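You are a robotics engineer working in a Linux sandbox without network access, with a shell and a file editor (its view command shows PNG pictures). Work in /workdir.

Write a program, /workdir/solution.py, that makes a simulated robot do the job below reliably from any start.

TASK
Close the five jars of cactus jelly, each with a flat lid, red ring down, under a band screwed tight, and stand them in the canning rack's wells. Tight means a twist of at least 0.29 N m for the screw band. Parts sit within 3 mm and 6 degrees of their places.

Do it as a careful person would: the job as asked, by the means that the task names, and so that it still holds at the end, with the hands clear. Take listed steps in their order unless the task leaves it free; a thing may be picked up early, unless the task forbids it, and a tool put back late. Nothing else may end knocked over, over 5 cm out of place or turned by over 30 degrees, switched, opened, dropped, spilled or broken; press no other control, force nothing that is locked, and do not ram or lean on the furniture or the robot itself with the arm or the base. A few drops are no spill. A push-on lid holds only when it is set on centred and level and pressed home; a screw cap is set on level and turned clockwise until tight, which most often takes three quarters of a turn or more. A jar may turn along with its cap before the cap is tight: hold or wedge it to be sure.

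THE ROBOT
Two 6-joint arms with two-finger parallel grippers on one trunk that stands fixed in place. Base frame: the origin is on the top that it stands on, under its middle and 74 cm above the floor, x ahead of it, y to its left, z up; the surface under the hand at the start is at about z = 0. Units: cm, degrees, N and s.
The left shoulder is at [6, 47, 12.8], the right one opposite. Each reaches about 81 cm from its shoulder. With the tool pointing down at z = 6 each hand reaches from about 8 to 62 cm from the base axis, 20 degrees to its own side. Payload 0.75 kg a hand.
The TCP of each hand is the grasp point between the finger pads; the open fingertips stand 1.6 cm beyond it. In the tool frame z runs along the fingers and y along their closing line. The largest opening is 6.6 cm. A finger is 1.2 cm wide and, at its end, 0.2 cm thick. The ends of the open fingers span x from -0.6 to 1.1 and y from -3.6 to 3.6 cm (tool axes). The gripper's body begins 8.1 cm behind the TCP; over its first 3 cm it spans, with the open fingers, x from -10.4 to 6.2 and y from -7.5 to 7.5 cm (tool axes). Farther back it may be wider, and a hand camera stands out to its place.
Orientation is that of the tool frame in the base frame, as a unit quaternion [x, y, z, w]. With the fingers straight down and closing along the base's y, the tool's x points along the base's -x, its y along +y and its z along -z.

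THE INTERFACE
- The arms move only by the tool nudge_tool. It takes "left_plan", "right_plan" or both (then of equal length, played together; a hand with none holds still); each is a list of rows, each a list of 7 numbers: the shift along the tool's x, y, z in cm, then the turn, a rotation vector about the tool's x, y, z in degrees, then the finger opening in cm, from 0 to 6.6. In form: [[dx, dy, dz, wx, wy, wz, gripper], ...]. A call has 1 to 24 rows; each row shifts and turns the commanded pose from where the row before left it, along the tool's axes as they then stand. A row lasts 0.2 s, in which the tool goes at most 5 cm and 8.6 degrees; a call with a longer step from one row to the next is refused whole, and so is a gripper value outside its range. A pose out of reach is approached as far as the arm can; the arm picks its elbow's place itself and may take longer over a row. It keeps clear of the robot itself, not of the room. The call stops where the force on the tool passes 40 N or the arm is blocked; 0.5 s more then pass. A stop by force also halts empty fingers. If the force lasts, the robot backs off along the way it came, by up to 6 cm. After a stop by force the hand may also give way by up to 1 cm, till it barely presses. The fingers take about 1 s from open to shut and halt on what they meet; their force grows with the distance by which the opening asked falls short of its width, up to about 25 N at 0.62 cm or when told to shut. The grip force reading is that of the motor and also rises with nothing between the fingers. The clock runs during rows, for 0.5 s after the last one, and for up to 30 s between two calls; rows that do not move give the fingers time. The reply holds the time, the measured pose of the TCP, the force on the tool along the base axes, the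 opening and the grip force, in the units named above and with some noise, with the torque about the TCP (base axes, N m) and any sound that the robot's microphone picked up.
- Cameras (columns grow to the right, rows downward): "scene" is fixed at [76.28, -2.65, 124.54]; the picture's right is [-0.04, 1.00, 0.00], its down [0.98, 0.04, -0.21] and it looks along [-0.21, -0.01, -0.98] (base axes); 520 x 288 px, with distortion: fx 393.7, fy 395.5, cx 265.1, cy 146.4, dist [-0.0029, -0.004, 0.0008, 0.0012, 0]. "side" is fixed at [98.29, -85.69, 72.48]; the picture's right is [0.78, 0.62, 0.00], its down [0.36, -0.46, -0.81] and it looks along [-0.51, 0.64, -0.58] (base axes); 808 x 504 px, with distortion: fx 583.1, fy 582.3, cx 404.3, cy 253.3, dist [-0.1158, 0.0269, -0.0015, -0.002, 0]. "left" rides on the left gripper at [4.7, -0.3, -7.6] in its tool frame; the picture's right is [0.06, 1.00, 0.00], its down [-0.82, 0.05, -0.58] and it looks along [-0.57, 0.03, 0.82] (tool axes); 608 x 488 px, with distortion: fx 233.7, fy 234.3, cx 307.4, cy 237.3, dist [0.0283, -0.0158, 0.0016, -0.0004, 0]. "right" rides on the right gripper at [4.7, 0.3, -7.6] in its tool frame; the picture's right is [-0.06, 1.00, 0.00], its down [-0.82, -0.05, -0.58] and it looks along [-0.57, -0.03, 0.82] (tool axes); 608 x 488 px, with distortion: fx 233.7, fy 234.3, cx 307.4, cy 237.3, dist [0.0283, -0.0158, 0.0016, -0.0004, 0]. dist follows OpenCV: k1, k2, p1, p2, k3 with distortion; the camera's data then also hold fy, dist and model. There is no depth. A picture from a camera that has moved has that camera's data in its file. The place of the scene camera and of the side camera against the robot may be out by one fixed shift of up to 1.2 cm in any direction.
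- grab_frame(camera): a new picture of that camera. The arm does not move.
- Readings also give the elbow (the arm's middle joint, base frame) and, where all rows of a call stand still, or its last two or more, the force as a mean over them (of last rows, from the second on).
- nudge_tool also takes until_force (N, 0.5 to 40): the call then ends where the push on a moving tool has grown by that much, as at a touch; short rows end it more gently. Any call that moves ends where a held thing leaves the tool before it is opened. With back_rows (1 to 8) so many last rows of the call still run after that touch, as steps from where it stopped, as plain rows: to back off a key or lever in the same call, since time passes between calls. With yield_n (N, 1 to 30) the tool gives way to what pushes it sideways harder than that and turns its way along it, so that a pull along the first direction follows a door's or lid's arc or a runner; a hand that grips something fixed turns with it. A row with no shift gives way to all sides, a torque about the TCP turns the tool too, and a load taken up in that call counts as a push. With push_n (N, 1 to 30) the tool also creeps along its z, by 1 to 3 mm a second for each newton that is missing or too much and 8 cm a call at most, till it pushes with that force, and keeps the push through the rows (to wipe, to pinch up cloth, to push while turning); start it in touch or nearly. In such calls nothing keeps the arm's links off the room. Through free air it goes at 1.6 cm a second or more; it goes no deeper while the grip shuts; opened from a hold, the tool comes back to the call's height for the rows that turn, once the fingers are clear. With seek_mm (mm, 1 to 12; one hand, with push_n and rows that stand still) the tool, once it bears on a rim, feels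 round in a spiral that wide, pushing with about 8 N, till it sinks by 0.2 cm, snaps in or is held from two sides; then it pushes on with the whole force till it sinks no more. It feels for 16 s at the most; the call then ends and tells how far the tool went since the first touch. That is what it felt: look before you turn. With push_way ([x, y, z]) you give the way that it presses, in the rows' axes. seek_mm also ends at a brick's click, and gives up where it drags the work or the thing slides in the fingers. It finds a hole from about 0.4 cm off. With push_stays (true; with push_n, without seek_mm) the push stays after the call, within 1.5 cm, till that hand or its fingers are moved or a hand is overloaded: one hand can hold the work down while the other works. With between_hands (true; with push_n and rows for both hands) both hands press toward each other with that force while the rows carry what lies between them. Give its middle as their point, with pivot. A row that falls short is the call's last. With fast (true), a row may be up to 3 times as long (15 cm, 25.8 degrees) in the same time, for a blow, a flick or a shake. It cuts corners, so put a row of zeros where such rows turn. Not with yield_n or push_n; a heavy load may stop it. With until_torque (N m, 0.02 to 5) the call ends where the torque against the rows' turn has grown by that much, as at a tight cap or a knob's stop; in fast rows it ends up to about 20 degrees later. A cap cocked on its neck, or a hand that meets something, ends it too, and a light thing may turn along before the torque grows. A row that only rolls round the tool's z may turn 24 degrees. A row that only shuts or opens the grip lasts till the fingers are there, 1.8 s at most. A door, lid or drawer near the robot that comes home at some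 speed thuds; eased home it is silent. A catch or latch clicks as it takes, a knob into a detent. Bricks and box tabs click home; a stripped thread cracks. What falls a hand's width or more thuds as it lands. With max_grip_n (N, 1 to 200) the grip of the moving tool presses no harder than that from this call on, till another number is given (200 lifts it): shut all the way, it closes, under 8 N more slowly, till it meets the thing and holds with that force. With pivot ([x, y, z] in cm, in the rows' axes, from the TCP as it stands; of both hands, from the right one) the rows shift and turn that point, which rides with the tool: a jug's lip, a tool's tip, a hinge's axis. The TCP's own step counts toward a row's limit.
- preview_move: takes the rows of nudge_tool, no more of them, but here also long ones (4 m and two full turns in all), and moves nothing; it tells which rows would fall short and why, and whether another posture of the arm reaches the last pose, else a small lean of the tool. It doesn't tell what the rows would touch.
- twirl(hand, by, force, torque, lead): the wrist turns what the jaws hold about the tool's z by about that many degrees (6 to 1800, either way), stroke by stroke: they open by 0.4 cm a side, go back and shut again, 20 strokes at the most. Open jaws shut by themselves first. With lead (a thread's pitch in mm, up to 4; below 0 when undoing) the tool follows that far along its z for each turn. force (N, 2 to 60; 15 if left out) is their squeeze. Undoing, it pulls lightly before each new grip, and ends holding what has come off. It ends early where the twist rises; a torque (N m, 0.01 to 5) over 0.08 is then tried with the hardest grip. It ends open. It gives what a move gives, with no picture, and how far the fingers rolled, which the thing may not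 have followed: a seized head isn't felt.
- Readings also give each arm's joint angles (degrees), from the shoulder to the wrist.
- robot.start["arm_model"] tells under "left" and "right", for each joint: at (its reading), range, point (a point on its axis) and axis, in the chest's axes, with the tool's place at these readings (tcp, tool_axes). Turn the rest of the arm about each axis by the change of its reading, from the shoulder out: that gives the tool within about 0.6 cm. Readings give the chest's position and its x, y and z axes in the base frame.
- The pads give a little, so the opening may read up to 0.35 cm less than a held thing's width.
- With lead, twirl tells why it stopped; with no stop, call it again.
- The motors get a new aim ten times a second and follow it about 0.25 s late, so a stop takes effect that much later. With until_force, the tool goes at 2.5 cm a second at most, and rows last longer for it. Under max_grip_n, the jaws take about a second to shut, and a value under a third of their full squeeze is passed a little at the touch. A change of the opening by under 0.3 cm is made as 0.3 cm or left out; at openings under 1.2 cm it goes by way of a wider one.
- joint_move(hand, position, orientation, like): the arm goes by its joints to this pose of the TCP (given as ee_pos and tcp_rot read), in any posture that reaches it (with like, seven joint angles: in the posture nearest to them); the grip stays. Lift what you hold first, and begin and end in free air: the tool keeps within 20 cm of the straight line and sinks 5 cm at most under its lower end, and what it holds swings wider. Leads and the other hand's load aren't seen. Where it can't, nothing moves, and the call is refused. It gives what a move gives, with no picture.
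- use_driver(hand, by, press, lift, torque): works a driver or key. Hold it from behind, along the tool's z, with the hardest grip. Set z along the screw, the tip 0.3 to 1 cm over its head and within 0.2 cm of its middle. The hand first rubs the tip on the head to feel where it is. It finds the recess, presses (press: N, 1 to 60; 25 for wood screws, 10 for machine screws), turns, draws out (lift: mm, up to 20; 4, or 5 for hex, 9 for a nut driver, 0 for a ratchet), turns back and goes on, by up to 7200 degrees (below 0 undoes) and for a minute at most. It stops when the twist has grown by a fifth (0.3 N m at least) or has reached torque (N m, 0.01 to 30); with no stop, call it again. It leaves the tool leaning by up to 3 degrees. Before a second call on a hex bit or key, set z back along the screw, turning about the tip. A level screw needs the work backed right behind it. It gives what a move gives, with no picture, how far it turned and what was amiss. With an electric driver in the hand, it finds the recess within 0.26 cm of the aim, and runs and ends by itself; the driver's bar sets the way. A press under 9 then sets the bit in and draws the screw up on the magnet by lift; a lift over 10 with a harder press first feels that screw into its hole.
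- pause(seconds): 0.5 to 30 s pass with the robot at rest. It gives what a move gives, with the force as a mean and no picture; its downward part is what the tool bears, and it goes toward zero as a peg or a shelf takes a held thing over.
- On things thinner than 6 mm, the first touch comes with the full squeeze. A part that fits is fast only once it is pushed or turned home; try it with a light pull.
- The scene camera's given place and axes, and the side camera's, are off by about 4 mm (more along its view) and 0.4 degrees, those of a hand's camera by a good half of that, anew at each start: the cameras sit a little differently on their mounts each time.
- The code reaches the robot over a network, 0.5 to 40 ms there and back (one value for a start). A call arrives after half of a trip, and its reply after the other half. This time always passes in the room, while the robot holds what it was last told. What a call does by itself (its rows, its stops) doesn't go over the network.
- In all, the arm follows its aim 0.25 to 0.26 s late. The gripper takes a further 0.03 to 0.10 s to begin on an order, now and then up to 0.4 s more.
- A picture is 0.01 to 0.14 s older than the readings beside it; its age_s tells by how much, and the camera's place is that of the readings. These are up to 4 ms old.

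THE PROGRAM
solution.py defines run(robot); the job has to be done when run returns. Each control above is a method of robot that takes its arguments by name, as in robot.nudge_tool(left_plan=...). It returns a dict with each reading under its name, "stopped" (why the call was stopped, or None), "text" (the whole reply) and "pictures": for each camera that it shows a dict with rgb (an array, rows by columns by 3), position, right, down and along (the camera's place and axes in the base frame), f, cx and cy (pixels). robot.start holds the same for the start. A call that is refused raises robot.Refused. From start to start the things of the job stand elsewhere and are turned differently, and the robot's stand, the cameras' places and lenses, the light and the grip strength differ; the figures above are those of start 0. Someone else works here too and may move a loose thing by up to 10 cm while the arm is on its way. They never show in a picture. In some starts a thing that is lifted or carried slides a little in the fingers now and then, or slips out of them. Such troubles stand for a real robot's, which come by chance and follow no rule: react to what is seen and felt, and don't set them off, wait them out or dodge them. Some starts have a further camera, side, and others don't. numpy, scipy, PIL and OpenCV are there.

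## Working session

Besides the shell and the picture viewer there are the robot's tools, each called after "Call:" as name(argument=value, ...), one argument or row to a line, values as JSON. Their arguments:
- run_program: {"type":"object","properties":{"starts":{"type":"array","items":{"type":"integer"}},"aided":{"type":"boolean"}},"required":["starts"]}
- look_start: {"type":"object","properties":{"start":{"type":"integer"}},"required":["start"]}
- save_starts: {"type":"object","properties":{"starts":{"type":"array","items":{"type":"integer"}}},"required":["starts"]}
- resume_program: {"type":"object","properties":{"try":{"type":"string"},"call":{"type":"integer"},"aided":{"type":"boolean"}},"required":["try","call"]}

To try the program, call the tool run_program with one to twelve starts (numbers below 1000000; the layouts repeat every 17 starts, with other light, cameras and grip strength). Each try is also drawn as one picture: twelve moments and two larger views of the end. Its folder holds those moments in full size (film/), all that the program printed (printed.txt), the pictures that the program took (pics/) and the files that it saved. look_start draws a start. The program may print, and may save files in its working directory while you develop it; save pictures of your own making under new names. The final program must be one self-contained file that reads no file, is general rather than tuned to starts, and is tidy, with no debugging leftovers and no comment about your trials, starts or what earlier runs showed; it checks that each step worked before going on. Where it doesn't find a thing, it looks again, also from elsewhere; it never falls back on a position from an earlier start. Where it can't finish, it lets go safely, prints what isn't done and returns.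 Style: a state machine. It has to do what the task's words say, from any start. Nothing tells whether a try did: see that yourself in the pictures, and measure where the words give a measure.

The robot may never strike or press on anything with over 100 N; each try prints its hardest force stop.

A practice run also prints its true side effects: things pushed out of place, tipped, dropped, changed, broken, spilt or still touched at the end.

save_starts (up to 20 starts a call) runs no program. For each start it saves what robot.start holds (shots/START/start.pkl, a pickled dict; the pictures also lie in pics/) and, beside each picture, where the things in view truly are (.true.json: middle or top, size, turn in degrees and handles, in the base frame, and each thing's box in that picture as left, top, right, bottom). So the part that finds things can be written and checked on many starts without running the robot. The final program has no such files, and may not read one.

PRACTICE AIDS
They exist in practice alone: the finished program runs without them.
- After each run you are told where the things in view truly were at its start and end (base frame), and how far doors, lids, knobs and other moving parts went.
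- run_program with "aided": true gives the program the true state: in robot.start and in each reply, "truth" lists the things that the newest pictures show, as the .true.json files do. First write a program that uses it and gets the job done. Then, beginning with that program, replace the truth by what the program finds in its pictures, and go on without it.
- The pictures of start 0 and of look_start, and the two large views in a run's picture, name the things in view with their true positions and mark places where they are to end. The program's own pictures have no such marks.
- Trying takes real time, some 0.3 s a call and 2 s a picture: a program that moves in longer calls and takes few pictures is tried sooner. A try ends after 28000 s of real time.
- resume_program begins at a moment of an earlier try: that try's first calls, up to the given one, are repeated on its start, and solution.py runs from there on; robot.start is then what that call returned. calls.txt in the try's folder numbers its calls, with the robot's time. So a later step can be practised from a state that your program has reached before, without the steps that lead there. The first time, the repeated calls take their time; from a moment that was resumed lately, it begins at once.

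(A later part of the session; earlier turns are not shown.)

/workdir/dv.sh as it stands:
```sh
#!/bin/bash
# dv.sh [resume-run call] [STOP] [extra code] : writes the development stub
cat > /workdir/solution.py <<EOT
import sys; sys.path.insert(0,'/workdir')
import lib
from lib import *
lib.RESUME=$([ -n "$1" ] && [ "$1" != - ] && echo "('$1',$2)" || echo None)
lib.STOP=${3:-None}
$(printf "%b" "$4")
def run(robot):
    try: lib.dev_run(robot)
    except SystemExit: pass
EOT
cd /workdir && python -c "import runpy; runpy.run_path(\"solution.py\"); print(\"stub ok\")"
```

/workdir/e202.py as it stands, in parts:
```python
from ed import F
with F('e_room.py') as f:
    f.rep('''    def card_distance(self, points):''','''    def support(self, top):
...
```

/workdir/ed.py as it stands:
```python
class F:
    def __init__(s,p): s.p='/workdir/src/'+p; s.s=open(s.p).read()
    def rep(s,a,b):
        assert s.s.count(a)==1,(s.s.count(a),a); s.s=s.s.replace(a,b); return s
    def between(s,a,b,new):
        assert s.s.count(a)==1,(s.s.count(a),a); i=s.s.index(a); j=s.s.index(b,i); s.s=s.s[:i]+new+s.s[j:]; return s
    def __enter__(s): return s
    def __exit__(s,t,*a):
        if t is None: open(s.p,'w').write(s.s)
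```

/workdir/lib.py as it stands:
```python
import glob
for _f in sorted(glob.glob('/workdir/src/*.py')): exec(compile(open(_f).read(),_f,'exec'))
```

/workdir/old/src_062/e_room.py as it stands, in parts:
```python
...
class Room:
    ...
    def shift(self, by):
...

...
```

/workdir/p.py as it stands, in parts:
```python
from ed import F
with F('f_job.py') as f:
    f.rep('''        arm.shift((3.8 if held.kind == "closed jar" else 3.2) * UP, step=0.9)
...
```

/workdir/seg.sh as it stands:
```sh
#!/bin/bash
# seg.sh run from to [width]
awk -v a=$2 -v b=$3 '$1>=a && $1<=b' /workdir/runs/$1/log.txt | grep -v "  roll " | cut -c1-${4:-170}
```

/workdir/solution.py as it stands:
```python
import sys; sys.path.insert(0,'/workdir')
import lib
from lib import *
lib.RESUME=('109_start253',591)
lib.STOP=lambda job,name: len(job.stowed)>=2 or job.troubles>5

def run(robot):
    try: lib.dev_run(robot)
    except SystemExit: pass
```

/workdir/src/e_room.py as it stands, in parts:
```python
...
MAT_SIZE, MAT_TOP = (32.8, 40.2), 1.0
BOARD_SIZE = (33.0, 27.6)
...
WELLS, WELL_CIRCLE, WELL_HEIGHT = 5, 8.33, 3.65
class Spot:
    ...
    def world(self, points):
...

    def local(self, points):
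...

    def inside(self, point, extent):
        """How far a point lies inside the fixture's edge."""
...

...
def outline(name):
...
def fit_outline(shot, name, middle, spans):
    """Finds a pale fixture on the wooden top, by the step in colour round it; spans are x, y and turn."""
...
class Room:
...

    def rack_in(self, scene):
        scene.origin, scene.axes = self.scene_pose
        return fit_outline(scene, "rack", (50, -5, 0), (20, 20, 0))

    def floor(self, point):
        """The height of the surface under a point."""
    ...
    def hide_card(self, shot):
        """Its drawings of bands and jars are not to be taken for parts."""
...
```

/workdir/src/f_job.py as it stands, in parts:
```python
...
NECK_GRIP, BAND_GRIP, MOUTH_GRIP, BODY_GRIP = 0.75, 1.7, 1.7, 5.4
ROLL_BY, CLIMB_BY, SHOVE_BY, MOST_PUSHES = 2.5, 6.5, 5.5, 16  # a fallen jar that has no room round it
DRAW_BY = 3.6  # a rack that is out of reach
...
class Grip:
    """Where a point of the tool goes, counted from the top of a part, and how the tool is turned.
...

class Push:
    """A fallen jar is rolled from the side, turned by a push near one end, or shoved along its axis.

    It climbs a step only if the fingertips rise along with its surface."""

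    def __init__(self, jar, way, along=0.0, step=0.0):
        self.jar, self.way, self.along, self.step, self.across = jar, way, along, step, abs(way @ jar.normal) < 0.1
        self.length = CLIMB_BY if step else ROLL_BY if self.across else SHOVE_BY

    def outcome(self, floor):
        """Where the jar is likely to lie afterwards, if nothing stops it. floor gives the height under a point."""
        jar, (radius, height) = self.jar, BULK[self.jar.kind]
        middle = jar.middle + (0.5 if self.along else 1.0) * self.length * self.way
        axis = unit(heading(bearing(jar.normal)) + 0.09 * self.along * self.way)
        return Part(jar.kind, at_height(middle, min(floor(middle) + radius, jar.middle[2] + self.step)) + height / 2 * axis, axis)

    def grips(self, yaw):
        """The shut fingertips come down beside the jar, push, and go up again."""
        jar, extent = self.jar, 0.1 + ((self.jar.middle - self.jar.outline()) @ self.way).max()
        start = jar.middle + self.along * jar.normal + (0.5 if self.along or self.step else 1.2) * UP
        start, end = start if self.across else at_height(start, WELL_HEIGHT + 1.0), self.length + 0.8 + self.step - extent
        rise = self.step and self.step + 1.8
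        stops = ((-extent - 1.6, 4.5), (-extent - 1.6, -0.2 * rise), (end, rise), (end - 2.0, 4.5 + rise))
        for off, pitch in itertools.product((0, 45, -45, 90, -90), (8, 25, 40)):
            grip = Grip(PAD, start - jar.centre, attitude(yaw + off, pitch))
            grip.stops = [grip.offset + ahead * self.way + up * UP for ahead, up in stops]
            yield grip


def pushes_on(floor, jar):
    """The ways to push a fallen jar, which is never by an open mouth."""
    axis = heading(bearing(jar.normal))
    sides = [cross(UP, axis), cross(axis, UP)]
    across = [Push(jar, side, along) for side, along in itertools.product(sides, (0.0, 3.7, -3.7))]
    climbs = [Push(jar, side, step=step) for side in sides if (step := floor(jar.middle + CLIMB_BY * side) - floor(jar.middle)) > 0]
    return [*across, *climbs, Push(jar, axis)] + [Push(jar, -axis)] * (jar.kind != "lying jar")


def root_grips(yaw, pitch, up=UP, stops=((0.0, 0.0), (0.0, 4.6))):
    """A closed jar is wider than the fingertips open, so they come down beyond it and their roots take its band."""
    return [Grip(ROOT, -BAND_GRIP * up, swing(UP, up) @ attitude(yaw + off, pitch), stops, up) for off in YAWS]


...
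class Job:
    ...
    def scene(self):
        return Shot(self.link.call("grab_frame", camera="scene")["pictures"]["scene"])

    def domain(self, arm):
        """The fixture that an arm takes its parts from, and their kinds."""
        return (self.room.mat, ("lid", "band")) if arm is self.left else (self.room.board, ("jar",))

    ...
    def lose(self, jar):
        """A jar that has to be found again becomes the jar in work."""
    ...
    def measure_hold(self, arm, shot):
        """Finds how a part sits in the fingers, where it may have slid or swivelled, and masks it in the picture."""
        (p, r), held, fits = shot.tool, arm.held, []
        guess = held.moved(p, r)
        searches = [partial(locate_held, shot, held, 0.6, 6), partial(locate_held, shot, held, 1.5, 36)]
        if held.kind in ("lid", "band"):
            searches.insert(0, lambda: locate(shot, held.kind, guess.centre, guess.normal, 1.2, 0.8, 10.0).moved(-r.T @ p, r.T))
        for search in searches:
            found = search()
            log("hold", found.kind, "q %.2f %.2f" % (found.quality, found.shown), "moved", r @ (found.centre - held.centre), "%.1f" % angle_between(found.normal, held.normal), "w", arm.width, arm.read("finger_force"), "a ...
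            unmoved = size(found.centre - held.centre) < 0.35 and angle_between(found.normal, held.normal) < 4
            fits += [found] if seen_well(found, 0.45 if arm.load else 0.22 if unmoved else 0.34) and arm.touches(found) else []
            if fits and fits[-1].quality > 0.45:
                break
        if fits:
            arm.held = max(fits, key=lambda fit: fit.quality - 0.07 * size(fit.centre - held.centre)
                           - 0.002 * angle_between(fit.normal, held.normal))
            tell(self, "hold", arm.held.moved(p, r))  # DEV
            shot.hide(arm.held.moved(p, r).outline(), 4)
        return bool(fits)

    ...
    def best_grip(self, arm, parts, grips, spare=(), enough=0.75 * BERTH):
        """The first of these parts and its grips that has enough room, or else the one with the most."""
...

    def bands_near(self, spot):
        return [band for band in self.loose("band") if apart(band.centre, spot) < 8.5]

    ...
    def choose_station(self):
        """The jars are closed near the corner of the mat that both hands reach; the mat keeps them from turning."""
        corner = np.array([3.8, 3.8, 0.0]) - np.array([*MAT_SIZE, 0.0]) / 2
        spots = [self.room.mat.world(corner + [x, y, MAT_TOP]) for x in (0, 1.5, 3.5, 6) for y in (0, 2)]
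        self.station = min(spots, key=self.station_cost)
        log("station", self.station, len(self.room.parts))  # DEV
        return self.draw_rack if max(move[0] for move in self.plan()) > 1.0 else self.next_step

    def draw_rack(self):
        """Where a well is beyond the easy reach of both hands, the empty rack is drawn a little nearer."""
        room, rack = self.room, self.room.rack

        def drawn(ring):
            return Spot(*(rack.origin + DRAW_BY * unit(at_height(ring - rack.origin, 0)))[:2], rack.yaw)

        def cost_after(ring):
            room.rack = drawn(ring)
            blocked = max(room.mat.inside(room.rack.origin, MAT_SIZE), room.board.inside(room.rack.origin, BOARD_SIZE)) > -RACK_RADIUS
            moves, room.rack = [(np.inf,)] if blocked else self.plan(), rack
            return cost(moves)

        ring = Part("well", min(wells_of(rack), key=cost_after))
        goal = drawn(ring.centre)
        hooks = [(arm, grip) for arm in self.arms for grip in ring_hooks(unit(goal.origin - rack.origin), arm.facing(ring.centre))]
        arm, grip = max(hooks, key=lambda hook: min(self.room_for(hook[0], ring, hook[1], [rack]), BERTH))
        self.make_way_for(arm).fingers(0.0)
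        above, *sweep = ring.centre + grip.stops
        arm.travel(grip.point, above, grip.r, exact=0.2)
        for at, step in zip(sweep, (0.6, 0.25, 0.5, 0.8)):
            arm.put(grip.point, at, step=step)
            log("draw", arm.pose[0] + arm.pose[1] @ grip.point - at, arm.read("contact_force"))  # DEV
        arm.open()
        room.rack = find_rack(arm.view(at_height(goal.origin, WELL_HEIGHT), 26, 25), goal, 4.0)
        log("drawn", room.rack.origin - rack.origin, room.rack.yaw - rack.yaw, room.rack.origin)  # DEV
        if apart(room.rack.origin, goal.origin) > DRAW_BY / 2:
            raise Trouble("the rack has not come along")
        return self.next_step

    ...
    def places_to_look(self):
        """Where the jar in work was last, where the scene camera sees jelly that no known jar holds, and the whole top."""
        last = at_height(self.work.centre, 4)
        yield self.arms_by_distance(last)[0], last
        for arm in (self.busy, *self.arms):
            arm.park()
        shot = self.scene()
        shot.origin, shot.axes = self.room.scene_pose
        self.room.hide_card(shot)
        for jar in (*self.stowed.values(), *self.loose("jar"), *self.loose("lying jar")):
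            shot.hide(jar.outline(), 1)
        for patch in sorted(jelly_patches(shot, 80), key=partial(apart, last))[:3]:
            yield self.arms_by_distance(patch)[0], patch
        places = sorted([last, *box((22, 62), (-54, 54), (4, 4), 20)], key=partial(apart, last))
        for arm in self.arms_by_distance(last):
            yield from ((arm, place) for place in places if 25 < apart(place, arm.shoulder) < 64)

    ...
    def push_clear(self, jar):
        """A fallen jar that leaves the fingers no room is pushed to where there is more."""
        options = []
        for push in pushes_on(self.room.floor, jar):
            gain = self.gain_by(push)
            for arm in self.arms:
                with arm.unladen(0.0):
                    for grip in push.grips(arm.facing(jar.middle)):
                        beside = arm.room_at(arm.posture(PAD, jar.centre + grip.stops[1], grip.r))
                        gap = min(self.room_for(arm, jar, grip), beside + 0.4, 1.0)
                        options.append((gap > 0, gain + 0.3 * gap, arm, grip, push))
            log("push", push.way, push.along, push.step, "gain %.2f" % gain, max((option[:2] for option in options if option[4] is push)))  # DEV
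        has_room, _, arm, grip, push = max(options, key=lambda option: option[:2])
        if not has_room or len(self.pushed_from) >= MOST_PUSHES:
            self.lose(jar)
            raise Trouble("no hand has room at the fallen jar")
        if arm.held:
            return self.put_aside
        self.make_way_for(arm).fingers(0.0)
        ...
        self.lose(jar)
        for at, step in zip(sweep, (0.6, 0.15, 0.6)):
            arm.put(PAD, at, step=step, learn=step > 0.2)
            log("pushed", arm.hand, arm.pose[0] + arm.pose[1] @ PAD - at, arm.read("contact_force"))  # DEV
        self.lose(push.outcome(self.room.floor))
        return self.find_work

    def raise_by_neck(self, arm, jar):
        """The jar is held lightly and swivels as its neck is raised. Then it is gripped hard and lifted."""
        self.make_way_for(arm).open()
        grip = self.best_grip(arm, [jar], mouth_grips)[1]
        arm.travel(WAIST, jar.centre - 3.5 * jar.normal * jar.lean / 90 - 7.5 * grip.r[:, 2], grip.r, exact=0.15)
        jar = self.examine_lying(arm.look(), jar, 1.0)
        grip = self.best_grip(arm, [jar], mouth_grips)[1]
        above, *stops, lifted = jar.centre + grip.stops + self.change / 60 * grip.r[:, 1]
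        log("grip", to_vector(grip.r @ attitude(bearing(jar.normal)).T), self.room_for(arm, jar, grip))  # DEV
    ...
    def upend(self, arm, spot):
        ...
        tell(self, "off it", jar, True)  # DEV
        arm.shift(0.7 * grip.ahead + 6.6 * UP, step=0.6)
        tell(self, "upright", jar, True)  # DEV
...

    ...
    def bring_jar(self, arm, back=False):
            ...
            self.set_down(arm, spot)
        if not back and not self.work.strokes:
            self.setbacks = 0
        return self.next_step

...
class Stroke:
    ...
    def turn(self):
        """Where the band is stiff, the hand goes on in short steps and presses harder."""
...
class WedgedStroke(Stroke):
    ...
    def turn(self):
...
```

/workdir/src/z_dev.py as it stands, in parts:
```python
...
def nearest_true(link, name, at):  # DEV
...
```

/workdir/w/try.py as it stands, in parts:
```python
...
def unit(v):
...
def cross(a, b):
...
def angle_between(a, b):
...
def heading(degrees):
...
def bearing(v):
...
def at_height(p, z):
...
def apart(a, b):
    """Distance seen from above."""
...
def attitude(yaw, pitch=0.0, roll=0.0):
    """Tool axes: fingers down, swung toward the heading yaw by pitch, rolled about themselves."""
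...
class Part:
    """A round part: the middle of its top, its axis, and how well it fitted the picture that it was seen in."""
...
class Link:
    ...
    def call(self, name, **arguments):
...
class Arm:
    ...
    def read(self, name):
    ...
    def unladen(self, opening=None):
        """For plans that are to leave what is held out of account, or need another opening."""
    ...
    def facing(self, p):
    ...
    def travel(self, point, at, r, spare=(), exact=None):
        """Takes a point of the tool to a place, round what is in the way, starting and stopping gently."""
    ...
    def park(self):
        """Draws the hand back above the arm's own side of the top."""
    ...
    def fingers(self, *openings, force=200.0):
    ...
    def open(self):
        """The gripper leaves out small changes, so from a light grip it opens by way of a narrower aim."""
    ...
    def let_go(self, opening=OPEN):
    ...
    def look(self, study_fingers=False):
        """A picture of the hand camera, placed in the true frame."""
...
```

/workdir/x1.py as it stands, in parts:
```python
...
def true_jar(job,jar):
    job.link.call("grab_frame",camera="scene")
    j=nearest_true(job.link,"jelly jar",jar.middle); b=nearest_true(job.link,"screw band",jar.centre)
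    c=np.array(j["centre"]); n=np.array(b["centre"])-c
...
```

```bash
cd /workdir && cat > x2.py <<'E'
import lib
from lib import *
log=lib.log
MODE=[0]
def st(job,arm,tag,F,p0):
    job.link.call("grab_frame",camera="scene")
    p,r=arm.pose
    j=nearest_true(job.link,"jelly jar",p); b=nearest_true(job.link,"screw band",p)
    c=np.array(j["centre"]); n=np.array(b["centre"])-c
    log(tag,"tool",(p+r@BLADE-p0)@F,"bank %.1f pitch %.1f"%(np.degrees(r[2,1]),angle_between(r[:,2],-UP)),"F",arm.read("contact_force")@F,"w",arm.width,arm.read("finger_force"),"jar",(c-p0)@F,"band-jar",n@F,"tilt",j["tilt"],"yaw",j["yaw"])
def upend(self, arm, spot):
    def grips(_):
        for pitch, off in itertools.product((62, 56, 50), YAWS):
            grip = Grip(held.centre - depth * held.normal, -depth * UP, attitude(arm.facing(spot) + off, pitch))
            edge, slant = 3.0 * grip.ahead - height * UP, angle_between(grip.r @ held.normal, UP)
            arc = [edge + turn(grip.r[:, 1], slant * k / 3) @ (grip.offset - edge) for k in (3, 2, 1, 0)]
            grip.stops = [arc[0] + 2.5 * UP, *arc, arc[-1] + 1.5 * (grip.ahead + UP), arc[-1] + 2.2 * grip.ahead + 8.4 * UP]
            yield grip
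    held, height = arm.held, BULK[arm.held.kind][1]
    jar, depth = Part(held.kind, spot + height * UP), (held.centre - BLADE) @ held.normal
    with arm.unladen():
        grip = self.best_grip(arm, [jar], grips)[1]
    log("held",held.centre,held.normal,"depth",depth,"point",grip.point,"ahead",grip.ahead)
    F=turn(UP,bearing(grip.ahead)); S=lambda tag: st(self,arm,tag,F,spot)
    above, *arc = jar.centre + grip.stops[:-2]
    arm.travel(grip.point, above, grip.r, exact=0.2); S("above")
    arm.put(grip.point, arc[0] - 0.3 * UP, step=0.35, learn=False); S("down")
    arm.load = 0.0
    arm.fingers(5.0, force=SWIVEL_SQUEEZE); S("light")
    for at in arc[1:]:
        arm.put(grip.point, at - 0.2 * UP, step=0.3, learn=False); S("arc")
    (p, r), deeper = arm.pose, 1.5 + np.clip(5 * (arm.width - 6.32), 0.0, 1.4)
    arm.let_go(); S("let go"); arm.look()
    for k in range(1,6):
        arm.put(grip.point, p + r @ grip.point + (deeper * grip.ahead + 1.8 * UP)*k/5, step=0.4, learn=False); S("exit"); arm.look()
    raise SystemExit
Job.upend=upend
E
./dv.sh 109_start253 591 "lambda job,name: len(job.stowed)>=2 or job.troubles>5" "import x2"
```

```text
stub ok
```

Call:
resume_program(
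  try="109_start253",
  call=591,
  aided=true,
)

```text
start 253: the program ran to its end; ended at 1474 s after 203 calls; force stops 0; side effects: none; picture: runs/111_start253/film.png
truly, at the start (base frame, cm): canning rack middle [47.9, -4.5, 1.9], turned 91.0 degrees; jelly jar middle [31.8, -34.9, 5.8], turned 115.0 degrees; flat lid middle [60.5, 16.0, 2.4], turned 92.0 degrees; jelly jar middle [47.0, -23.3, 5.8], turned -22.0 degrees; flat lid middle [60.1, 26.4, 2.4], turned 92.0 degrees; jelly jar middle [56.6, -48.6, 5.8], turned -134.0 degrees; flat lid middle [59.6, 36.8, 2.4], turned 92.0 degrees; jelly jar middle [44.9, -58.4, 3.4], turned -177.0 degrees; flat lid middle [59.2, 47.2, 2.4], turned 92.0 degrees; jelly jar middle [33.1, -58.5, 3.4], turned 1.0 degrees; flat lid middle [49.3, 20.7, 2.4], turned 92.0 degrees; screw band middle [38.5, 15.0, 1.8], turned 92.0 degrees; screw band middle [38.1, 25.4, 1.8], turned 92.0 degrees; screw band middle [37.8, 38.3, 1.8], turned 86.0 degrees; screw band middle [30.8, 51.1, 1.4], turned -2.0 degrees; screw band middle [41.9, 49.5, 1.8], turned 66.0 degrees
truly, at the end (base frame, cm): canning rack middle [48.0, -4.7, 1.9], turned 92.0 degrees; jelly jar middle [37.7, 13.4, 5.8], turned 70.0 degrees; flat lid middle [37.7, 13.5, 10.6], turned 11.0 degrees; jelly jar middle [54.7, 0.4, 5.6], turned -97.0 degrees; flat lid middle [59.5, 27.6, 2.4], turned 89.0 degrees; jelly jar middle [56.6, -48.6, 5.8], turned -134.0 degrees; flat lid middle [59.7, 38.0, 2.4], turned 89.0 degrees; jelly jar middle [44.9, -58.4, 3.4], turned -177.0 degrees; flat lid middle [59.9, 48.4, 2.4], turned 89.0 degrees; jelly jar middle [33.1, -58.5, 3.4], turned 1.0 degrees; flat lid middle [54.7, 0.4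, 10.4], turned -12.0 degrees; screw band middle [49.2, 41.1, 1.8], turned 119.0 degrees; screw band middle [54.7, 0.4, 10.0], turned -108.0 degrees; screw band middle [37.7, 13.4, 10.2], turned -105.0 degrees; screw band middle [31.5, 52.6, 1.4], turned 16.0 degrees; screw band middle [42.9, 51.8, 1.8], turned 63.0 degrees
```

```bash
cd /workdir; ./seg.sh 111_start253 0 882 230 | grep -v " push \[\|   lying closed"
```

```text
591 == push_clear t 975 real 0
596 pushed left [ 0.02 -0.07  0.32] [ 0.5 -3.   5.8]
599 pushed left [-0.19 -0.85  0.27] [-2.9 -0.8 -1.4]
600 pushed left [ 0.08 -0.42 -0.33] [ 0.3  0.  -4.6]
600 == find_work t 1011 real 55
603 look left [37.65 12.36  4.  ] None
603 found lying closed jar [36.45  1.44  3.5 ] lean 90.0 q 0.58 0.73 | true [32.9, 5.0, 3.5] d [-0.26  0.01  0.  ] tilt 88
603 == stand_up t 1017 real 62
606 lying lying closed jar [36.63  1.39  3.5 ] lean 90.0 q 0.57 1.00 | true [32.9, 5.0, 3.5] d [-0.06 -0.02  0.  ] tilt 88
606 == push_clear t 1021 real 67
610 pushed left [ 0.09 -0.11  0.17] [ 0.3 -1.7  2.3]
612 pushed left [-0.58 -0.51  0.91] [-0.7 -4.1  1.6]
613 pushed left [-0.02 -0.11  0.26] [ 0.7 -0.9 -3.6]
613 == find_work t 1049 real 98
616 look left [34.71  6.65  4.  ] None
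616 found lying closed jar [38.23  3.5   3.5 ] lean 90.0 q 0.49 0.87 | true [34.6, 6.9, 3.5] d [-0.27  0.07  0.  ] tilt 88
616 == stand_up t 1055 real 107
619 lying lying closed jar [38.39  3.41  3.5 ] lean 90.0 q 0.56 1.00 | true [34.6, 6.9, 3.5] d [-0.16 -0.07  0.  ] tilt 88
619 == push_clear t 1062 real 113
627 pushed right [-0.09 -0.03 -0.11] [-0.5  1.1  3.3]
630 pushed right [0.44 0.16 1.11] [-2.9 -5.8  3.9]
631 pushed right [-0.22  0.08  0.1 ] [10.1 12.1  0.1]
631 == find_work t 1103 real 162
634 look left [38.86 11.61  4.  ] None
634 found lying closed jar [39.16  5.05  3.5 ] lean 90.0 q 0.55 0.90 | true [35.0, 7.7, 3.5] d [-0.32  0.04  0.  ] tilt 88
634 == stand_up t 1111 real 169
636 lying lying closed jar [39.31  4.93  3.5 ] lean 90.0 q 0.60 1.00 | true [35.0, 7.7, 3.5] d [-0.2  -0.14  0.  ] tilt 88
636 == push_clear t 1114 real 171
639 pushed left [ 0.19 -0.22  0.15] [ 0.7 -1.5  2.4]
642 pushed left [-0.27 -0.    0.3 ] [ 5.2 -6.8  0.9]
643 pushed left [0.04 0.23 0.12] [-5.   7.7 -2.6]
643 == find_work t 1146 real 215
645 look left [38.26 13.07  4.  ] None
645 found lying closed jar [38.76  4.73  3.5 ] lean 90.0 q 0.60 0.86 | true [34.4, 7.0, 3.5] d [-0.32  0.05  0.  ] tilt 88
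645 == stand_up t 1148 real 218
648 lying lying closed jar [38.92  4.65  3.5 ] lean 90.0 q 0.62 1.00 | true [34.4, 7.0, 3.5] d [-0.17 -0.06  0.  ] tilt 88
648 == push_clear t 1152 real 222
653 pushed left [0.02 0.12 0.12] [ 0.2 -1.3  2.8]
656 pushed left [-0.22 -0.31  0.77] [ 3.9 -5.6  3.4]
657 pushed left [-0.22  0.2   0.06] [-4.6  7.4 -1.7]
657 == find_work t 1187 real 263
659 look left [37.27 12.69  4.  ] None
659 found lying closed jar [37.95  3.66  3.5 ] lean 90.0 q 0.66 0.78 | true [33.5, 5.9, 3.5] d [-0.26  0.02  0.  ] tilt 88
659 == stand_up t 1190 real 266
662 lying lying closed jar [38.1   3.61  3.5 ] lean 90.0 q 0.59 1.00 | true [33.5, 5.9, 3.5] d [-0.11 -0.04  0.  ] tilt 88
662 == push_clear t 1195 real 270
666 pushed left [ 0.07 -0.08 -0.19] [ 0.5 -1.3  3. ]
669 pushed left [-0.55 -0.58  0.14] [ 5.5 -9.3  0.9]
670 pushed left [-0.18  0.02 -0.15] [-6.   6.9 -1.9]
670 == find_work t 1230 real 311
672 look left [36.38 11.63  4.  ] None
672 found lying closed jar [37.65  3.08  3.5 ] lean 90.0 q 0.71 0.64 | true [33.1, 5.2, 3.5] d [-0.22 -0.    0.  ] tilt 88
672 == stand_up t 1233 real 314
675 lying lying closed jar [37.71  3.03  3.5 ] lean 90.0 q 0.73 1.00 | true [33.1, 5.2, 3.5] d [-0.15 -0.02  0.  ] tilt 88
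675 == push_clear t 1237 real 318
683 pushed right [-0.22 -0.01  0.14] [-0.4 -0.2  2.9]
686 pushed right [ 0.37 -0.03  0.73] [ -6.3 -10.9   3.8]
687 pushed right [-0.22 -0.06 -0.07] [ 7.7 10.3 -0.7]
687 == find_work t 1279 real 363
690 look left [35.82 11.02  4.  ] None
690 found lying closed jar [38.16  4.22  3.5 ] lean 90.0 q 0.69 0.81 | true [33.6, 6.0, 3.5] d [-0.31  0.1   0.  ] tilt 88
690 == stand_up t 1288 real 369
692 lying lying closed jar [38.23  4.19  3.5 ] lean 90.0 q 0.64 1.00 | true [33.6, 6.0, 3.5] d [-0.25  0.04  0.  ] tilt 88
692 == push_clear t 1290 real 372
697 pushed left [ 0.16 -0.1   0.03] [-0.4 -1.   1.9]
700 pushed left [-0.44 -0.5   0.6 ] [ 4.4 -8.6  2.9]
701 pushed left [ 0.21  0.3  -0.08] [-4.8  7.8 -0.6]
701 == find_work t 1326 real 413
703 look left [35.84 12.04  4.  ] None
703 found lying closed jar [37.55  3.4   3.5 ] lean 90.0 q 0.66 0.57 | true [33.1, 5.2, 3.5] d [-0.45 -0.    0.  ] tilt 88
703 == stand_up t 1329 real 417
706 lying lying closed jar [37.88  3.22  3.5 ] lean 90.0 q 0.60 1.00 | true [33.1, 5.2, 3.5] d [-0.09 -0.11  0.  ] tilt 88
706 == push_clear t 1333 real 421
710 pushed left [-0.09  0.09 -0.09] [ 0.8 -0.8  2.8]
713 pushed left [-0.52 -0.81  0.34] [ 1.3 -5.   2.1]
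714 pushed left [-0.25 -0.22 -0.3 ] [-5.   7.3 -2.1]
714 == find_work t 1368 real 460
716 look left [35.53 11.08  4.  ] None
716 found lying closed jar [39.42  8.63  3.5 ] lean 90.0 q 0.60 0.85 | true [34.7, 10.0, 3.5] d [-0.32  0.02  0.  ] tilt 88
716 == stand_up t 1371 real 463
719 lying lying closed jar [39.51  8.64  3.5 ] lean 90.0 q 0.55 1.00 | true [34.7, 10.0, 3.5] d [-0.23  0.01  0.  ] tilt 88
719 == push_clear t 1375 real 467
723 pushed left [ 0.02 -0.1  -0.28] [ 0.2 -1.4  1.5]
726 pushed left [-1.11 -1.44  0.96] [-1.9 -7.   8.5]
727 pushed left [-0.24  0.   -0.2 ] [-4.7  6.1 -1.6]
727 == find_work t 1408 real 507
729 look left [36.38 16.22  4.  ] None
729 found lying closed jar [40.69 13.29  4.5 ] lean 90.0 q 0.60 0.80 | true [35.8, 14.4, 4.5] d [-0.22 -0.08  0.  ] tilt 88
729 == stand_up t 1411 real 511
732 lying lying closed jar [40.69 13.27  4.5 ] lean 90.0 q 0.56 1.00 | true [35.8, 14.4, 4.5] d [-0.23 -0.09  0.  ] tilt 88
732 == take_by_body t 1415 real 514
732   ! little room left 0.05
732 grip [7.99 7.99 0.56] -6.241114152099289 0.047029642130973826
735 lying lying closed jar [40.76 13.45  4.5 ] lean 90.0 q 0.43 1.00 | true [35.8, 14.4, 4.5] d [-0.18 -0.03  0.  ] tilt 88
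741 lift [0.   0.   0.43] [-0.9  1.1 19.2]
747 at [0.18 0.01 0.  ] [ 0.3 -0.6  0.4]
749 at [ 0.05 -0.07 -0.04] [-6.   4.9  0.3]
751 at [-0.01 -0.14  0.18] [-7.5  5.   0.6]
753 at [-0.06 -0.02 -0.08] [ 7.  -6.4 -1.3]
756 gripped lying closed jar [40.76 13.45  4.5 ] lean 90.0 q 0.43 1.00 | true [35.8, 14.2, 4.5] d [-0.18  0.17  0.  ] tilt 88
756 w 6.38
758 lifted closed jar [40.99 13.67  7.99] lean 90.3 q 0.00 0.00 | true [40.3, 13.6, 7.7] d [-0.12  0.21  0.29] tilt 88
759 hold closed jar q 0.32 0.64 moved [-0.13 -0.14  0.09] 4.4 w 6.38 33.2 ahead/up [5.17 2.62] True
759 hold closed jar q 0.32 0.64 moved [-0.13 -0.14  0.09] 4.4 w 6.38 33.2 ahead/up [5.17 2.62] True
759 == bring_jar t 1442 real 554
759 held [-4.04  0.   -1.7 ] [-0.99  0.   -0.13] depth 5.491274521242282 point [ 1.4  -0.   -0.98] ahead [ 0.23 -0.97  0.  ]
759 route 6.2 False 4 0.57
766 above tool [1.51 0.03 7.98] bank 0.7 pitch 62.1 F [ 2.88  2.2  -9.5 ] w 6.38 33.1 jar [2.31 0.53 7.8 ] band-jar [ 1.39 -0.22  4.1 ] tilt 18 yaw 68.0
768 down tool [1.68 0.09 5.08] bank 1.2 pitch 62.0 F [ 0.14 -1.16 -1.5 ] w 6.38 33.1 jar [2.52 0.59 4.8 ] band-jar [ 1.27 -0.3   4.2 ] tilt 18 yaw 68.0
770 light tool [1.69 0.05 5.04] bank 1.1 pitch 62.0 F [-0.44 -0.1  -0.5 ] w 6.36 6.4 jar [2.4  0.51 4.7 ] band-jar [ 1.41 -0.12  4.2 ] tilt 18 yaw 68.0
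772 arc tool [1.16 0.08 5.09] bank 0.5 pitch 62.6 F [ 6.48  4.44 -4.8 ] w 6.38 6.5 jar [1.89 0.53 4.8 ] band-jar [ 0.9  -0.11  4.3 ] tilt 12 yaw 69.0
774 arc tool [0.74 0.07 5.11] bank 0.9 pitch 63.1 F [ 6.49  5.36 -1.8 ] w 6.36 6.6 jar [1.48 0.52 4.8 ] band-jar [ 0.58 -0.14  4.3 ] tilt 8 yaw 69.0
776 arc tool [0.21 0.21 5.11] bank 0.5 pitch 63.4 F [ 4.86  4.51 -1.2 ] w 6.36 6.5 jar [0.9  0.66 4.8 ] band-jar [ 0.19 -0.05  4.4 ] tilt 2 yaw 70.0
778 let go tool [-0.01  0.11  4.91] bank 0.4 pitch 63.0 F [ 3.2   3.56 -2.  ] w 6.6 0.0 jar [0.8  0.68 4.8 ] band-jar [0.  0.  4.4] tilt 0 yaw 70.0
781 exit tool [0.81 0.32 5.89] bank 1.1 pitch 62.8 F [-1.24 -0.02 -5.5 ] w 6.6 0.1 jar [0.8  0.68 4.8 ] band-jar [0.  0.  4.4] tilt 0 yaw 70.0
784 exit tool [1.23 0.29 6.22] bank 1.1 pitch 62.8 F [-1.35 -0.51 -5.5 ] w 6.6 0.1 jar [0.8  0.68 4.8 ] band-jar [0.  0.  4.4] tilt 0 yaw 70.0
787 exit tool [1.45 0.37 6.55] bank 1.1 pitch 62.7 F [-0.74  0.79 -5.6 ] w 6.6 0.0 jar [0.8  0.68 4.8 ] band-jar [0.  0.  4.4] tilt 0 yaw 70.0
790 exit tool [1.78 0.37 6.93] bank 1.0 pitch 62.7 F [ 0.24  0.15 -4.8 ] w 6.6 0.1 jar [0.8  0.68 4.8 ] band-jar [0.  0.  4.4] tilt 0 yaw 70.0
793 exit tool [2.05 0.33 7.13] bank 1.0 pitch 62.5 F [-1.58  1.6  -4.3 ] w 6.6 0.1 jar [0.9  0.66 4.8 ] band-jar [0.  0.  4.4] tilt 1 yaw 70.0
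```

```bash
cd /workdir && python - <<'E'
s=open('x2.py').read()
s=s.replace('''    for k in range(1,6):
        arm.put(grip.point, p + r @ grip.point + (deeper * grip.ahead + 1.8 * UP)*k/5, step=0.4, learn=False); S("exit"); arm.look()
''','''    for k in range(1,4):
        arm.put(grip.point, p + r @ grip.point + (deeper * grip.ahead + 1.8 * UP)*k/3, step=0.4, learn=False); S("exit"); arm.look()
''')
open('x2.py','w').write(s)
E
./dv.sh 110_start253 637 "lambda job,name: len(job.stowed)>=2 or job.troubles>5" "import x2"; python t55.py 3 0.7 111_start253:779,782,794
```

```text
stub ok
```

View /workdir/w/a.png

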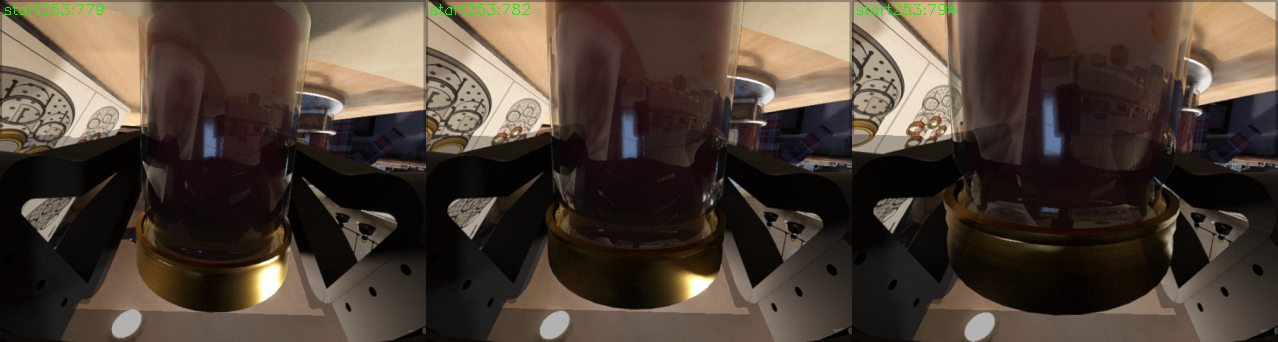

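Call:
resume_program(
  try="110_start253",
  call=637,
  aided=true,
)

```text
start 253: the program ran to its end; ended at 1079 s after 27 calls; force stops 0; side effects: cj jar0 is still touched; cj band2 is still touched; picture: runs/112_start253/film.png
truly, at the start (base frame, cm): canning rack middle [47.9, -4.5, 1.9], turned 91.0 degrees; jelly jar middle [31.8, -34.9, 5.8], turned 115.0 degrees; flat lid middle [60.5, 16.0, 2.4], turned 92.0 degrees; jelly jar middle [47.0, -23.3, 5.8], turned -22.0 degrees; flat lid middle [60.1, 26.4, 2.4], turned 92.0 degrees; jelly jar middle [56.6, -48.6, 5.8], turned -134.0 degrees; flat lid middle [59.6, 36.8, 2.4], turned 92.0 degrees; jelly jar middle [44.9, -58.4, 3.4], turned -177.0 degrees; flat lid middle [59.2, 47.2, 2.4], turned 92.0 degrees; jelly jar middle [33.1, -58.5, 3.4], turned 1.0 degrees; flat lid middle [49.3, 20.7, 2.4], turned 92.0 degrees; screw band middle [38.5, 15.0, 1.8], turned 92.0 degrees; screw band middle [38.1, 25.4, 1.8], turned 92.0 degrees; screw band middle [37.8, 38.3, 1.8], turned 86.0 degrees; screw band middle [30.8, 51.1, 1.4], turned -2.0 degrees; screw band middle [41.9, 49.5, 1.8], turned 66.0 degrees
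truly, at the end (base frame, cm): canning rack middle [48.0, -4.7, 1.9], turned 92.0 degrees; jelly jar middle [37.7, 11.3, 6.0], turned 47.0 degrees; flat lid middle [38.1, 10.0, 10.6], turned -10.0 degrees; jelly jar middle [54.7, 0.4, 5.6], turned -97.0 degrees; flat lid middle [59.5, 27.6, 2.4], turned 89.0 degrees; jelly jar middle [56.6, -48.6, 5.8], turned -134.0 degrees; flat lid middle [59.7, 37.9, 2.4], turned 89.0 degrees; jelly jar middle [44.9, -58.4, 3.4], turned -177.0 degrees; flat lid middle [59.9, 48.3, 2.4], turned 89.0 degrees; jelly jar middle [33.1, -58.5, 3.4], turned 1.0 degrees; flat lid middle [54.7, 0.4, 10.4], turned -12.0 degrees; screw band middle [49.2, 41.1, 1.8], turned 119.0 degrees; screw band middle [54.7, 0.4, 10.0], turned -108.0 degrees; screw band middle [38.1, 10.1, 10.2], turned -128.0 degrees; screw band middle [31.5, 52.6, 1.4], turned 16.0 degrees; screw band middle [42.9, 51.8, 1.8], turned 63.0 degrees
```

```bash
cd /workdir; ./seg.sh 112_start253 0 882 230; python t55.py 4 0.55 112_start253:0-900
```

```text
637 == bring_jar t 1051 real 76
637 held [-3.6   0.   -1.57] [-0.99  0.   -0.12] depth 5.042453734400802 point [ 1.41 -0.   -0.97] ahead [ 0.23 -0.97  0.  ]
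637 route 6.2 False 4 0.81
642 above tool [1.63 0.01 8.23] bank 0.3 pitch 61.9 F [ 0.61  1.29 -0.5 ] w 6.33 33.0 jar [2.19 0.46 7.7 ] band-jar [ 1.53 -0.05  4.1 ] tilt 21 yaw 40.0
644 down tool [1.69 0.17 5.56] bank -0.1 pitch 61.9 F [1.55 0.46 1.2 ] w 6.33 32.9 jar [2.23 0.65 5.  ] band-jar [1.55 0.05 4.1 ] tilt 21 yaw 40.0
646 light tool [1.7  0.13 5.54] bank -0.1 pitch 61.9 F [ 0.43  0.52 -2.1 ] w 6.34 7.2 jar [2.21 0.56 4.9 ] band-jar [1.04 0.06 4.3 ] tilt 13 yaw 41.0
648 arc tool [ 1.04 -0.14  5.53] bank 0.2 pitch 61.8 F [ 8.48  5.92 -5.2 ] w 6.38 8.0 jar [1.63 0.28 4.9 ] band-jar [0.82 0.01 4.3 ] tilt 10 yaw 42.0
650 arc tool [ 0.72 -0.16  5.49] bank 0.2 pitch 62.5 F [3.96 1.13 3.  ] w 6.38 8.3 jar [1.44 0.33 4.9 ] band-jar [ 0.61 -0.04  4.3 ] tilt 8 yaw 43.0
652 arc tool [ 0.15 -0.2   5.28] bank 0.2 pitch 63.0 F [3.34 2.4  3.3 ] w 6.4 8.7 jar [1.   0.22 4.8 ] band-jar [ 0.19 -0.05  4.4 ] tilt 2 yaw 45.0
654 let go tool [ 0.14 -0.23  5.27] bank 0.3 pitch 63.0 F [-0.98 -1.11 -1.  ] w 6.6 0.0 jar [1.2  0.18 4.8 ] band-jar [ 0.29 -0.07  4.4 ] tilt 4 yaw 45.0
657 exit tool [ 0.92 -0.38  5.96] bank -0.1 pitch 62.0 F [-0.8   0.09 -7.5 ] w 6.6 0.0 jar [2.09 0.07 4.8 ] band-jar [ 1.02 -0.03  4.2 ] tilt 14 yaw 45.0
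660 exit tool [ 1.41 -0.21  6.36] bank -0.3 pitch 61.7 F [-1.29  0.61 -9.2 ] w 6.6 0.5 jar [2.43 0.2  4.8 ] band-jar [1.26 0.12 4.2 ] tilt 16 yaw 47.0
663 exit tool [ 1.88 -0.23  6.6 ] bank -0.6 pitch 61.2 F [ -0.8    0.09 -10.  ] w 6.6 0.4 jar [2.94 0.18 5.  ] band-jar [1.26 0.12 4.2 ] tilt 16 yaw 47.0
```

View /workdir/w/a.png

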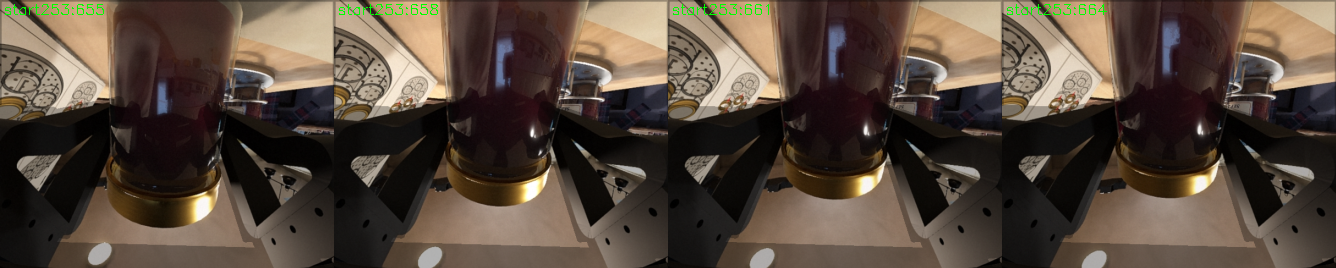

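```bash
cd /workdir && python - <<'E'
from ed import F
with F('e_room.py') as f:
    f.rep('''    def rack_in(self, scene):
''','''    def refit(self, scene):
        """Finds the mat and the board again. What lies on one that has been shifted has gone along with it."""
        scene.origin, scene.axes = self.scene_pose
        for name, extent in (("mat", MAT_SIZE), ("board", BOARD_SIZE)):
            before = getattr(self, name)
            now = fit_outline(scene, name, (*before.origin[:2], before.yaw), (4, 4, 9))
            log("refit", name, now.origin - before.origin, now.yaw - before.yaw, now.quality, before.quality)  # DEV
            if apart(now.origin, before.origin) + 0.4 * abs(now.yaw - before.yaw) > 0.7:
                for part in self.parts:
                    if before.inside(part.middle, extent) > 0:
                        part.centre = now.world(before.local(part.centre))
                setattr(self, name, now)

    def rack_in(self, scene):
''')
with F('f_job.py') as f:
    f.between("class Push:","def root_grips(",'''class Push:
    """A fallen jar is rolled from the side, turned by a push near one end, or shoved along its axis.

    It climbs a step, after a free run, only if the fingertips rise along with its surface."""

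    def __init__(self, jar, way, along=0.0, step=0.0, free=0.0):
        self.jar, self.way, self.along, self.step, self.free = jar, way, along, step, free
        self.across = abs(way @ jar.normal) < 0.1
        self.length = free + CLIMB_BY if step else ROLL_BY if self.across else SHOVE_BY

    def outcome(self, floor):
        """Where the jar is likely to lie afterwards, if nothing stops it. floor gives the height under a point."""
        jar, (radius, height) = self.jar, BULK[self.jar.kind]
        middle = jar.middle + (0.5 if self.along else 1.0) * self.length * self.way
        axis = unit(heading(bearing(jar.normal)) + 0.09 * self.along * self.way)
        return Part(jar.kind, at_height(middle, min(floor(middle) + radius, jar.middle[2] + self.step)) + height / 2 * axis, axis)

    def grips(self, yaw):
        """The shut fingertips come down beside the jar, push, and go up again."""
        jar, extent = self.jar, 0.1 + ((self.jar.middle - self.jar.outline()) @ self.way).max()
        start = jar.middle + self.along * jar.normal + (0.5 if self.along or self.step else 1.2) * UP
        start, end = start if self.across else at_height(start, WELL_HEIGHT + 1.0), self.length + 0.8 + self.step
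        rise = self.step and self.step + 1.6
        stops = ((-1.6, 4.5), (-1.6, 0.0), (self.free + 0.3, 0.0), (end, rise), (end - 2.0, 4.5 + rise))
        for off, pitch in itertools.product((0, 45, -45, 90, -90), (8, 25, 40)):
            grip = Grip(PAD, start - jar.centre, attitude(yaw + off, pitch))
            grip.stops = [grip.offset + (ahead - extent) * self.way + up * UP for ahead, up in stops]
            yield grip


def pushes_on(floor, jar):
    """The ways to push a fallen jar, which is never by an open mouth."""
    axis = heading(bearing(jar.normal))
    for side in (cross(UP, axis), cross(axis, UP)):
        yield from (Push(jar, side, along) for along in (0.0, 3.7, -3.7))
        steps = {free: floor(jar.middle + (free + 2.4) * side) - floor(jar.middle) for free in np.arange(0.0, 6.1, 0.5)}
        yield from [Push(jar, side, step=step, free=free) for free, step in steps.items() if step > 0][:1]
    yield from [Push(jar, axis)] + [Push(jar, -axis)] * (jar.kind != "lying jar")


''')
    f.rep("2.5, 6.5, 5.5, 16","2.5, 5.6, 5.5, 16")
    f.rep("zip(sweep, (0.6, 0.15, 0.6))","zip(sweep, (0.6, 0.2, 0.15, 0.6))")
    f.rep("""        self.lose(push.outcome(self.room.floor))
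        return self.find_work
""","""        self.lose(push.outcome(self.room.floor))
        return self.check_mat

    def check_mat(self):
        \"\"\"The mat and the board lie loose, and a jar that is pushed against one of them may shift it.\"\"\"
        before = self.room.mat
        self.room.refit(self.open_scene())
        if self.room.mat is not before:
            self.station = self.best_station()
        return self.find_work
""")
    f.rep("""    def domain(self, arm):
""","""    def open_scene(self):
        \"\"\"The scene with both arms out of the way.\"\"\"
        for arm in (self.busy, *self.arms):
            arm.park()
        shot = self.scene()
        shot.origin, shot.axes = self.room.scene_pose
        return shot

    def domain(self, arm):
""")
    f.rep("""        for arm in (self.busy, *self.arms):
            arm.park()
        shot = self.scene()
        shot.origin, shot.axes = self.room.scene_pose
        self.room.hide_card(shot)
""","""        shot = self.open_scene()
        self.room.hide_card(shot)
""")
    f.rep('''        """The jars are closed near the corner of the mat that both hands reach; the mat keeps them from turning."""
        corner = np.array([3.8, 3.8, 0.0]) - np.array([*MAT_SIZE, 0.0]) / 2
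        spots = [self.room.mat.world(corner + [x, y, MAT_TOP]) for x in (0, 1.5, 3.5, 6) for y in (0, 2)]
        self.station = min(spots, key=self.station_cost)
''','''        self.station = self.best_station()
''')
    f.rep('''    def bands_near(self, spot):
''','''    def best_station(self):
        """The jars are closed near the corner of the mat that both hands reach; the mat keeps them from turning."""
        corner = np.array([3.8, 3.8, 0.0]) - np.array([*MAT_SIZE, 0.0]) / 2
        return min((self.room.mat.world(corner + [x, y, MAT_TOP]) for x in (0, 1.5, 3.5, 6) for y in (0, 2)), key=self.station_cost)

    def bands_near(self, spot):
''')
    f.rep("arm.pose, 1.5 + np.clip(5 * (arm.width - 6.32), 0.0, 1.4)","arm.pose, 1.8 + np.clip(5 * (arm.width - 6.32), 0.0, 1.3)")
    f.rep("arm.shift(0.7 * grip.ahead + 6.6 * UP, step=0.6)","arm.shift(0.9 * grip.ahead + 6.6 * UP, step=0.6)")
    f.rep("arc[-1] + 1.5 * (grip.ahead + UP), arc[-1] + 2.2 * grip.ahead + 8.4 * UP]","arc[-1] + 1.8 * (grip.ahead + UP), arc[-1] + 2.7 * grip.ahead + 8.4 * UP]")
    f.rep("""        if not back and not self.work.strokes:
""","""        if not back and not self.work.strokes:
""")
with F('e_room.py') as f:
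    f.rep('''along with it."""
        scene.origin, scene.axes = self.scene_pose
''','''along with it."""
''')
E
grep -n "spot = self.free_spot(arm) if back" -B4 -A8 src/f_job.py
./dv.sh 109_start253 591 "lambda job,name: len(job.stowed)>=2 or job.troubles>5" "lib.EDIT=lambda job: (job.lose(job.loose('lying closed jar')[0]), job.check_mat)[1]"
```

```text
845-    def bring_jar(self, arm, back=False):
846-        """Stands a jar on the station, or back on the board where the right hand can't take it there."""
847-        across, self.pushed_from = arm.held.normal[2] > -0.2, []
848-        back = arm is self.right and (back or across or self.work.strokes)
849:        spot = self.free_spot(arm) if back else self.station
850-        if across:
851-            self.upend(arm, spot)
852-        else:
853-            self.set_down(arm, spot)
854-        if not back and not self.work.strokes:
855-            self.setbacks = 0
856-        return self.next_step
857-
stub ok
```

Call:
resume_program(
  try="109_start253",
  call=591,
  aided=true,
)

```text
start 253: the program ran to its end; ended at 1239 s after 156 calls; force stops 0; side effects: none; picture: runs/113_start253/film.png
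truly, at the start (base frame, cm): canning rack middle [47.9, -4.5, 1.9], turned 91.0 degrees; jelly jar middle [31.8, -34.9, 5.8], turned 115.0 degrees; flat lid middle [60.5, 16.0, 2.4], turned 92.0 degrees; jelly jar middle [47.0, -23.3, 5.8], turned -22.0 degrees; flat lid middle [60.1, 26.4, 2.4], turned 92.0 degrees; jelly jar middle [56.6, -48.6, 5.8], turned -134.0 degrees; flat lid middle [59.6, 36.8, 2.4], turned 92.0 degrees; jelly jar middle [44.9, -58.4, 3.4], turned -177.0 degrees; flat lid middle [59.2, 47.2, 2.4], turned 92.0 degrees; jelly jar middle [33.1, -58.5, 3.4], turned 1.0 degrees; flat lid middle [49.3, 20.7, 2.4], turned 92.0 degrees; screw band middle [38.5, 15.0, 1.8], turned 92.0 degrees; screw band middle [38.1, 25.4, 1.8], turned 92.0 degrees; screw band middle [37.8, 38.3, 1.8], turned 86.0 degrees; screw band middle [30.8, 51.1, 1.4], turned -2.0 degrees; screw band middle [41.9, 49.5, 1.8], turned 66.0 degrees
truly, at the end (base frame, cm): canning rack middle [48.0, -4.7, 1.9], turned 92.0 degrees; jelly jar middle [54.8, -9.4, 5.6], turned -17.0 degrees; flat lid middle [54.9, -9.4, 10.4], turned -76.0 degrees; jelly jar middle [54.6, 0.6, 5.6], turned -97.0 degrees; flat lid middle [59.5, 27.6, 2.4], turned 89.0 degrees; jelly jar middle [56.6, -48.6, 5.8], turned -134.0 degrees; flat lid middle [59.7, 38.0, 2.4], turned 89.0 degrees; jelly jar middle [44.9, -58.4, 3.4], turned -177.0 degrees; flat lid middle [59.9, 48.3, 2.4], turned 89.0 degrees; jelly jar middle [33.1, -58.5, 3.4], turned 1.0 degrees; flat lid middle [54.7, 0.6, 10.4], turned -12.0 degrees; screw band middle [49.2, 41.1, 1.8], turned 119.0 degrees; screw band middle [54.6, 0.6, 10.0], turned -108.0 degrees; screw band middle [54.8, -9.4, 10.0], turned 168.0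 degrees; screw band middle [31.5, 52.6, 1.4], turned 16.0 degrees; screw band middle [42.9, 51.8, 1.8], turned 63.0 degrees
```

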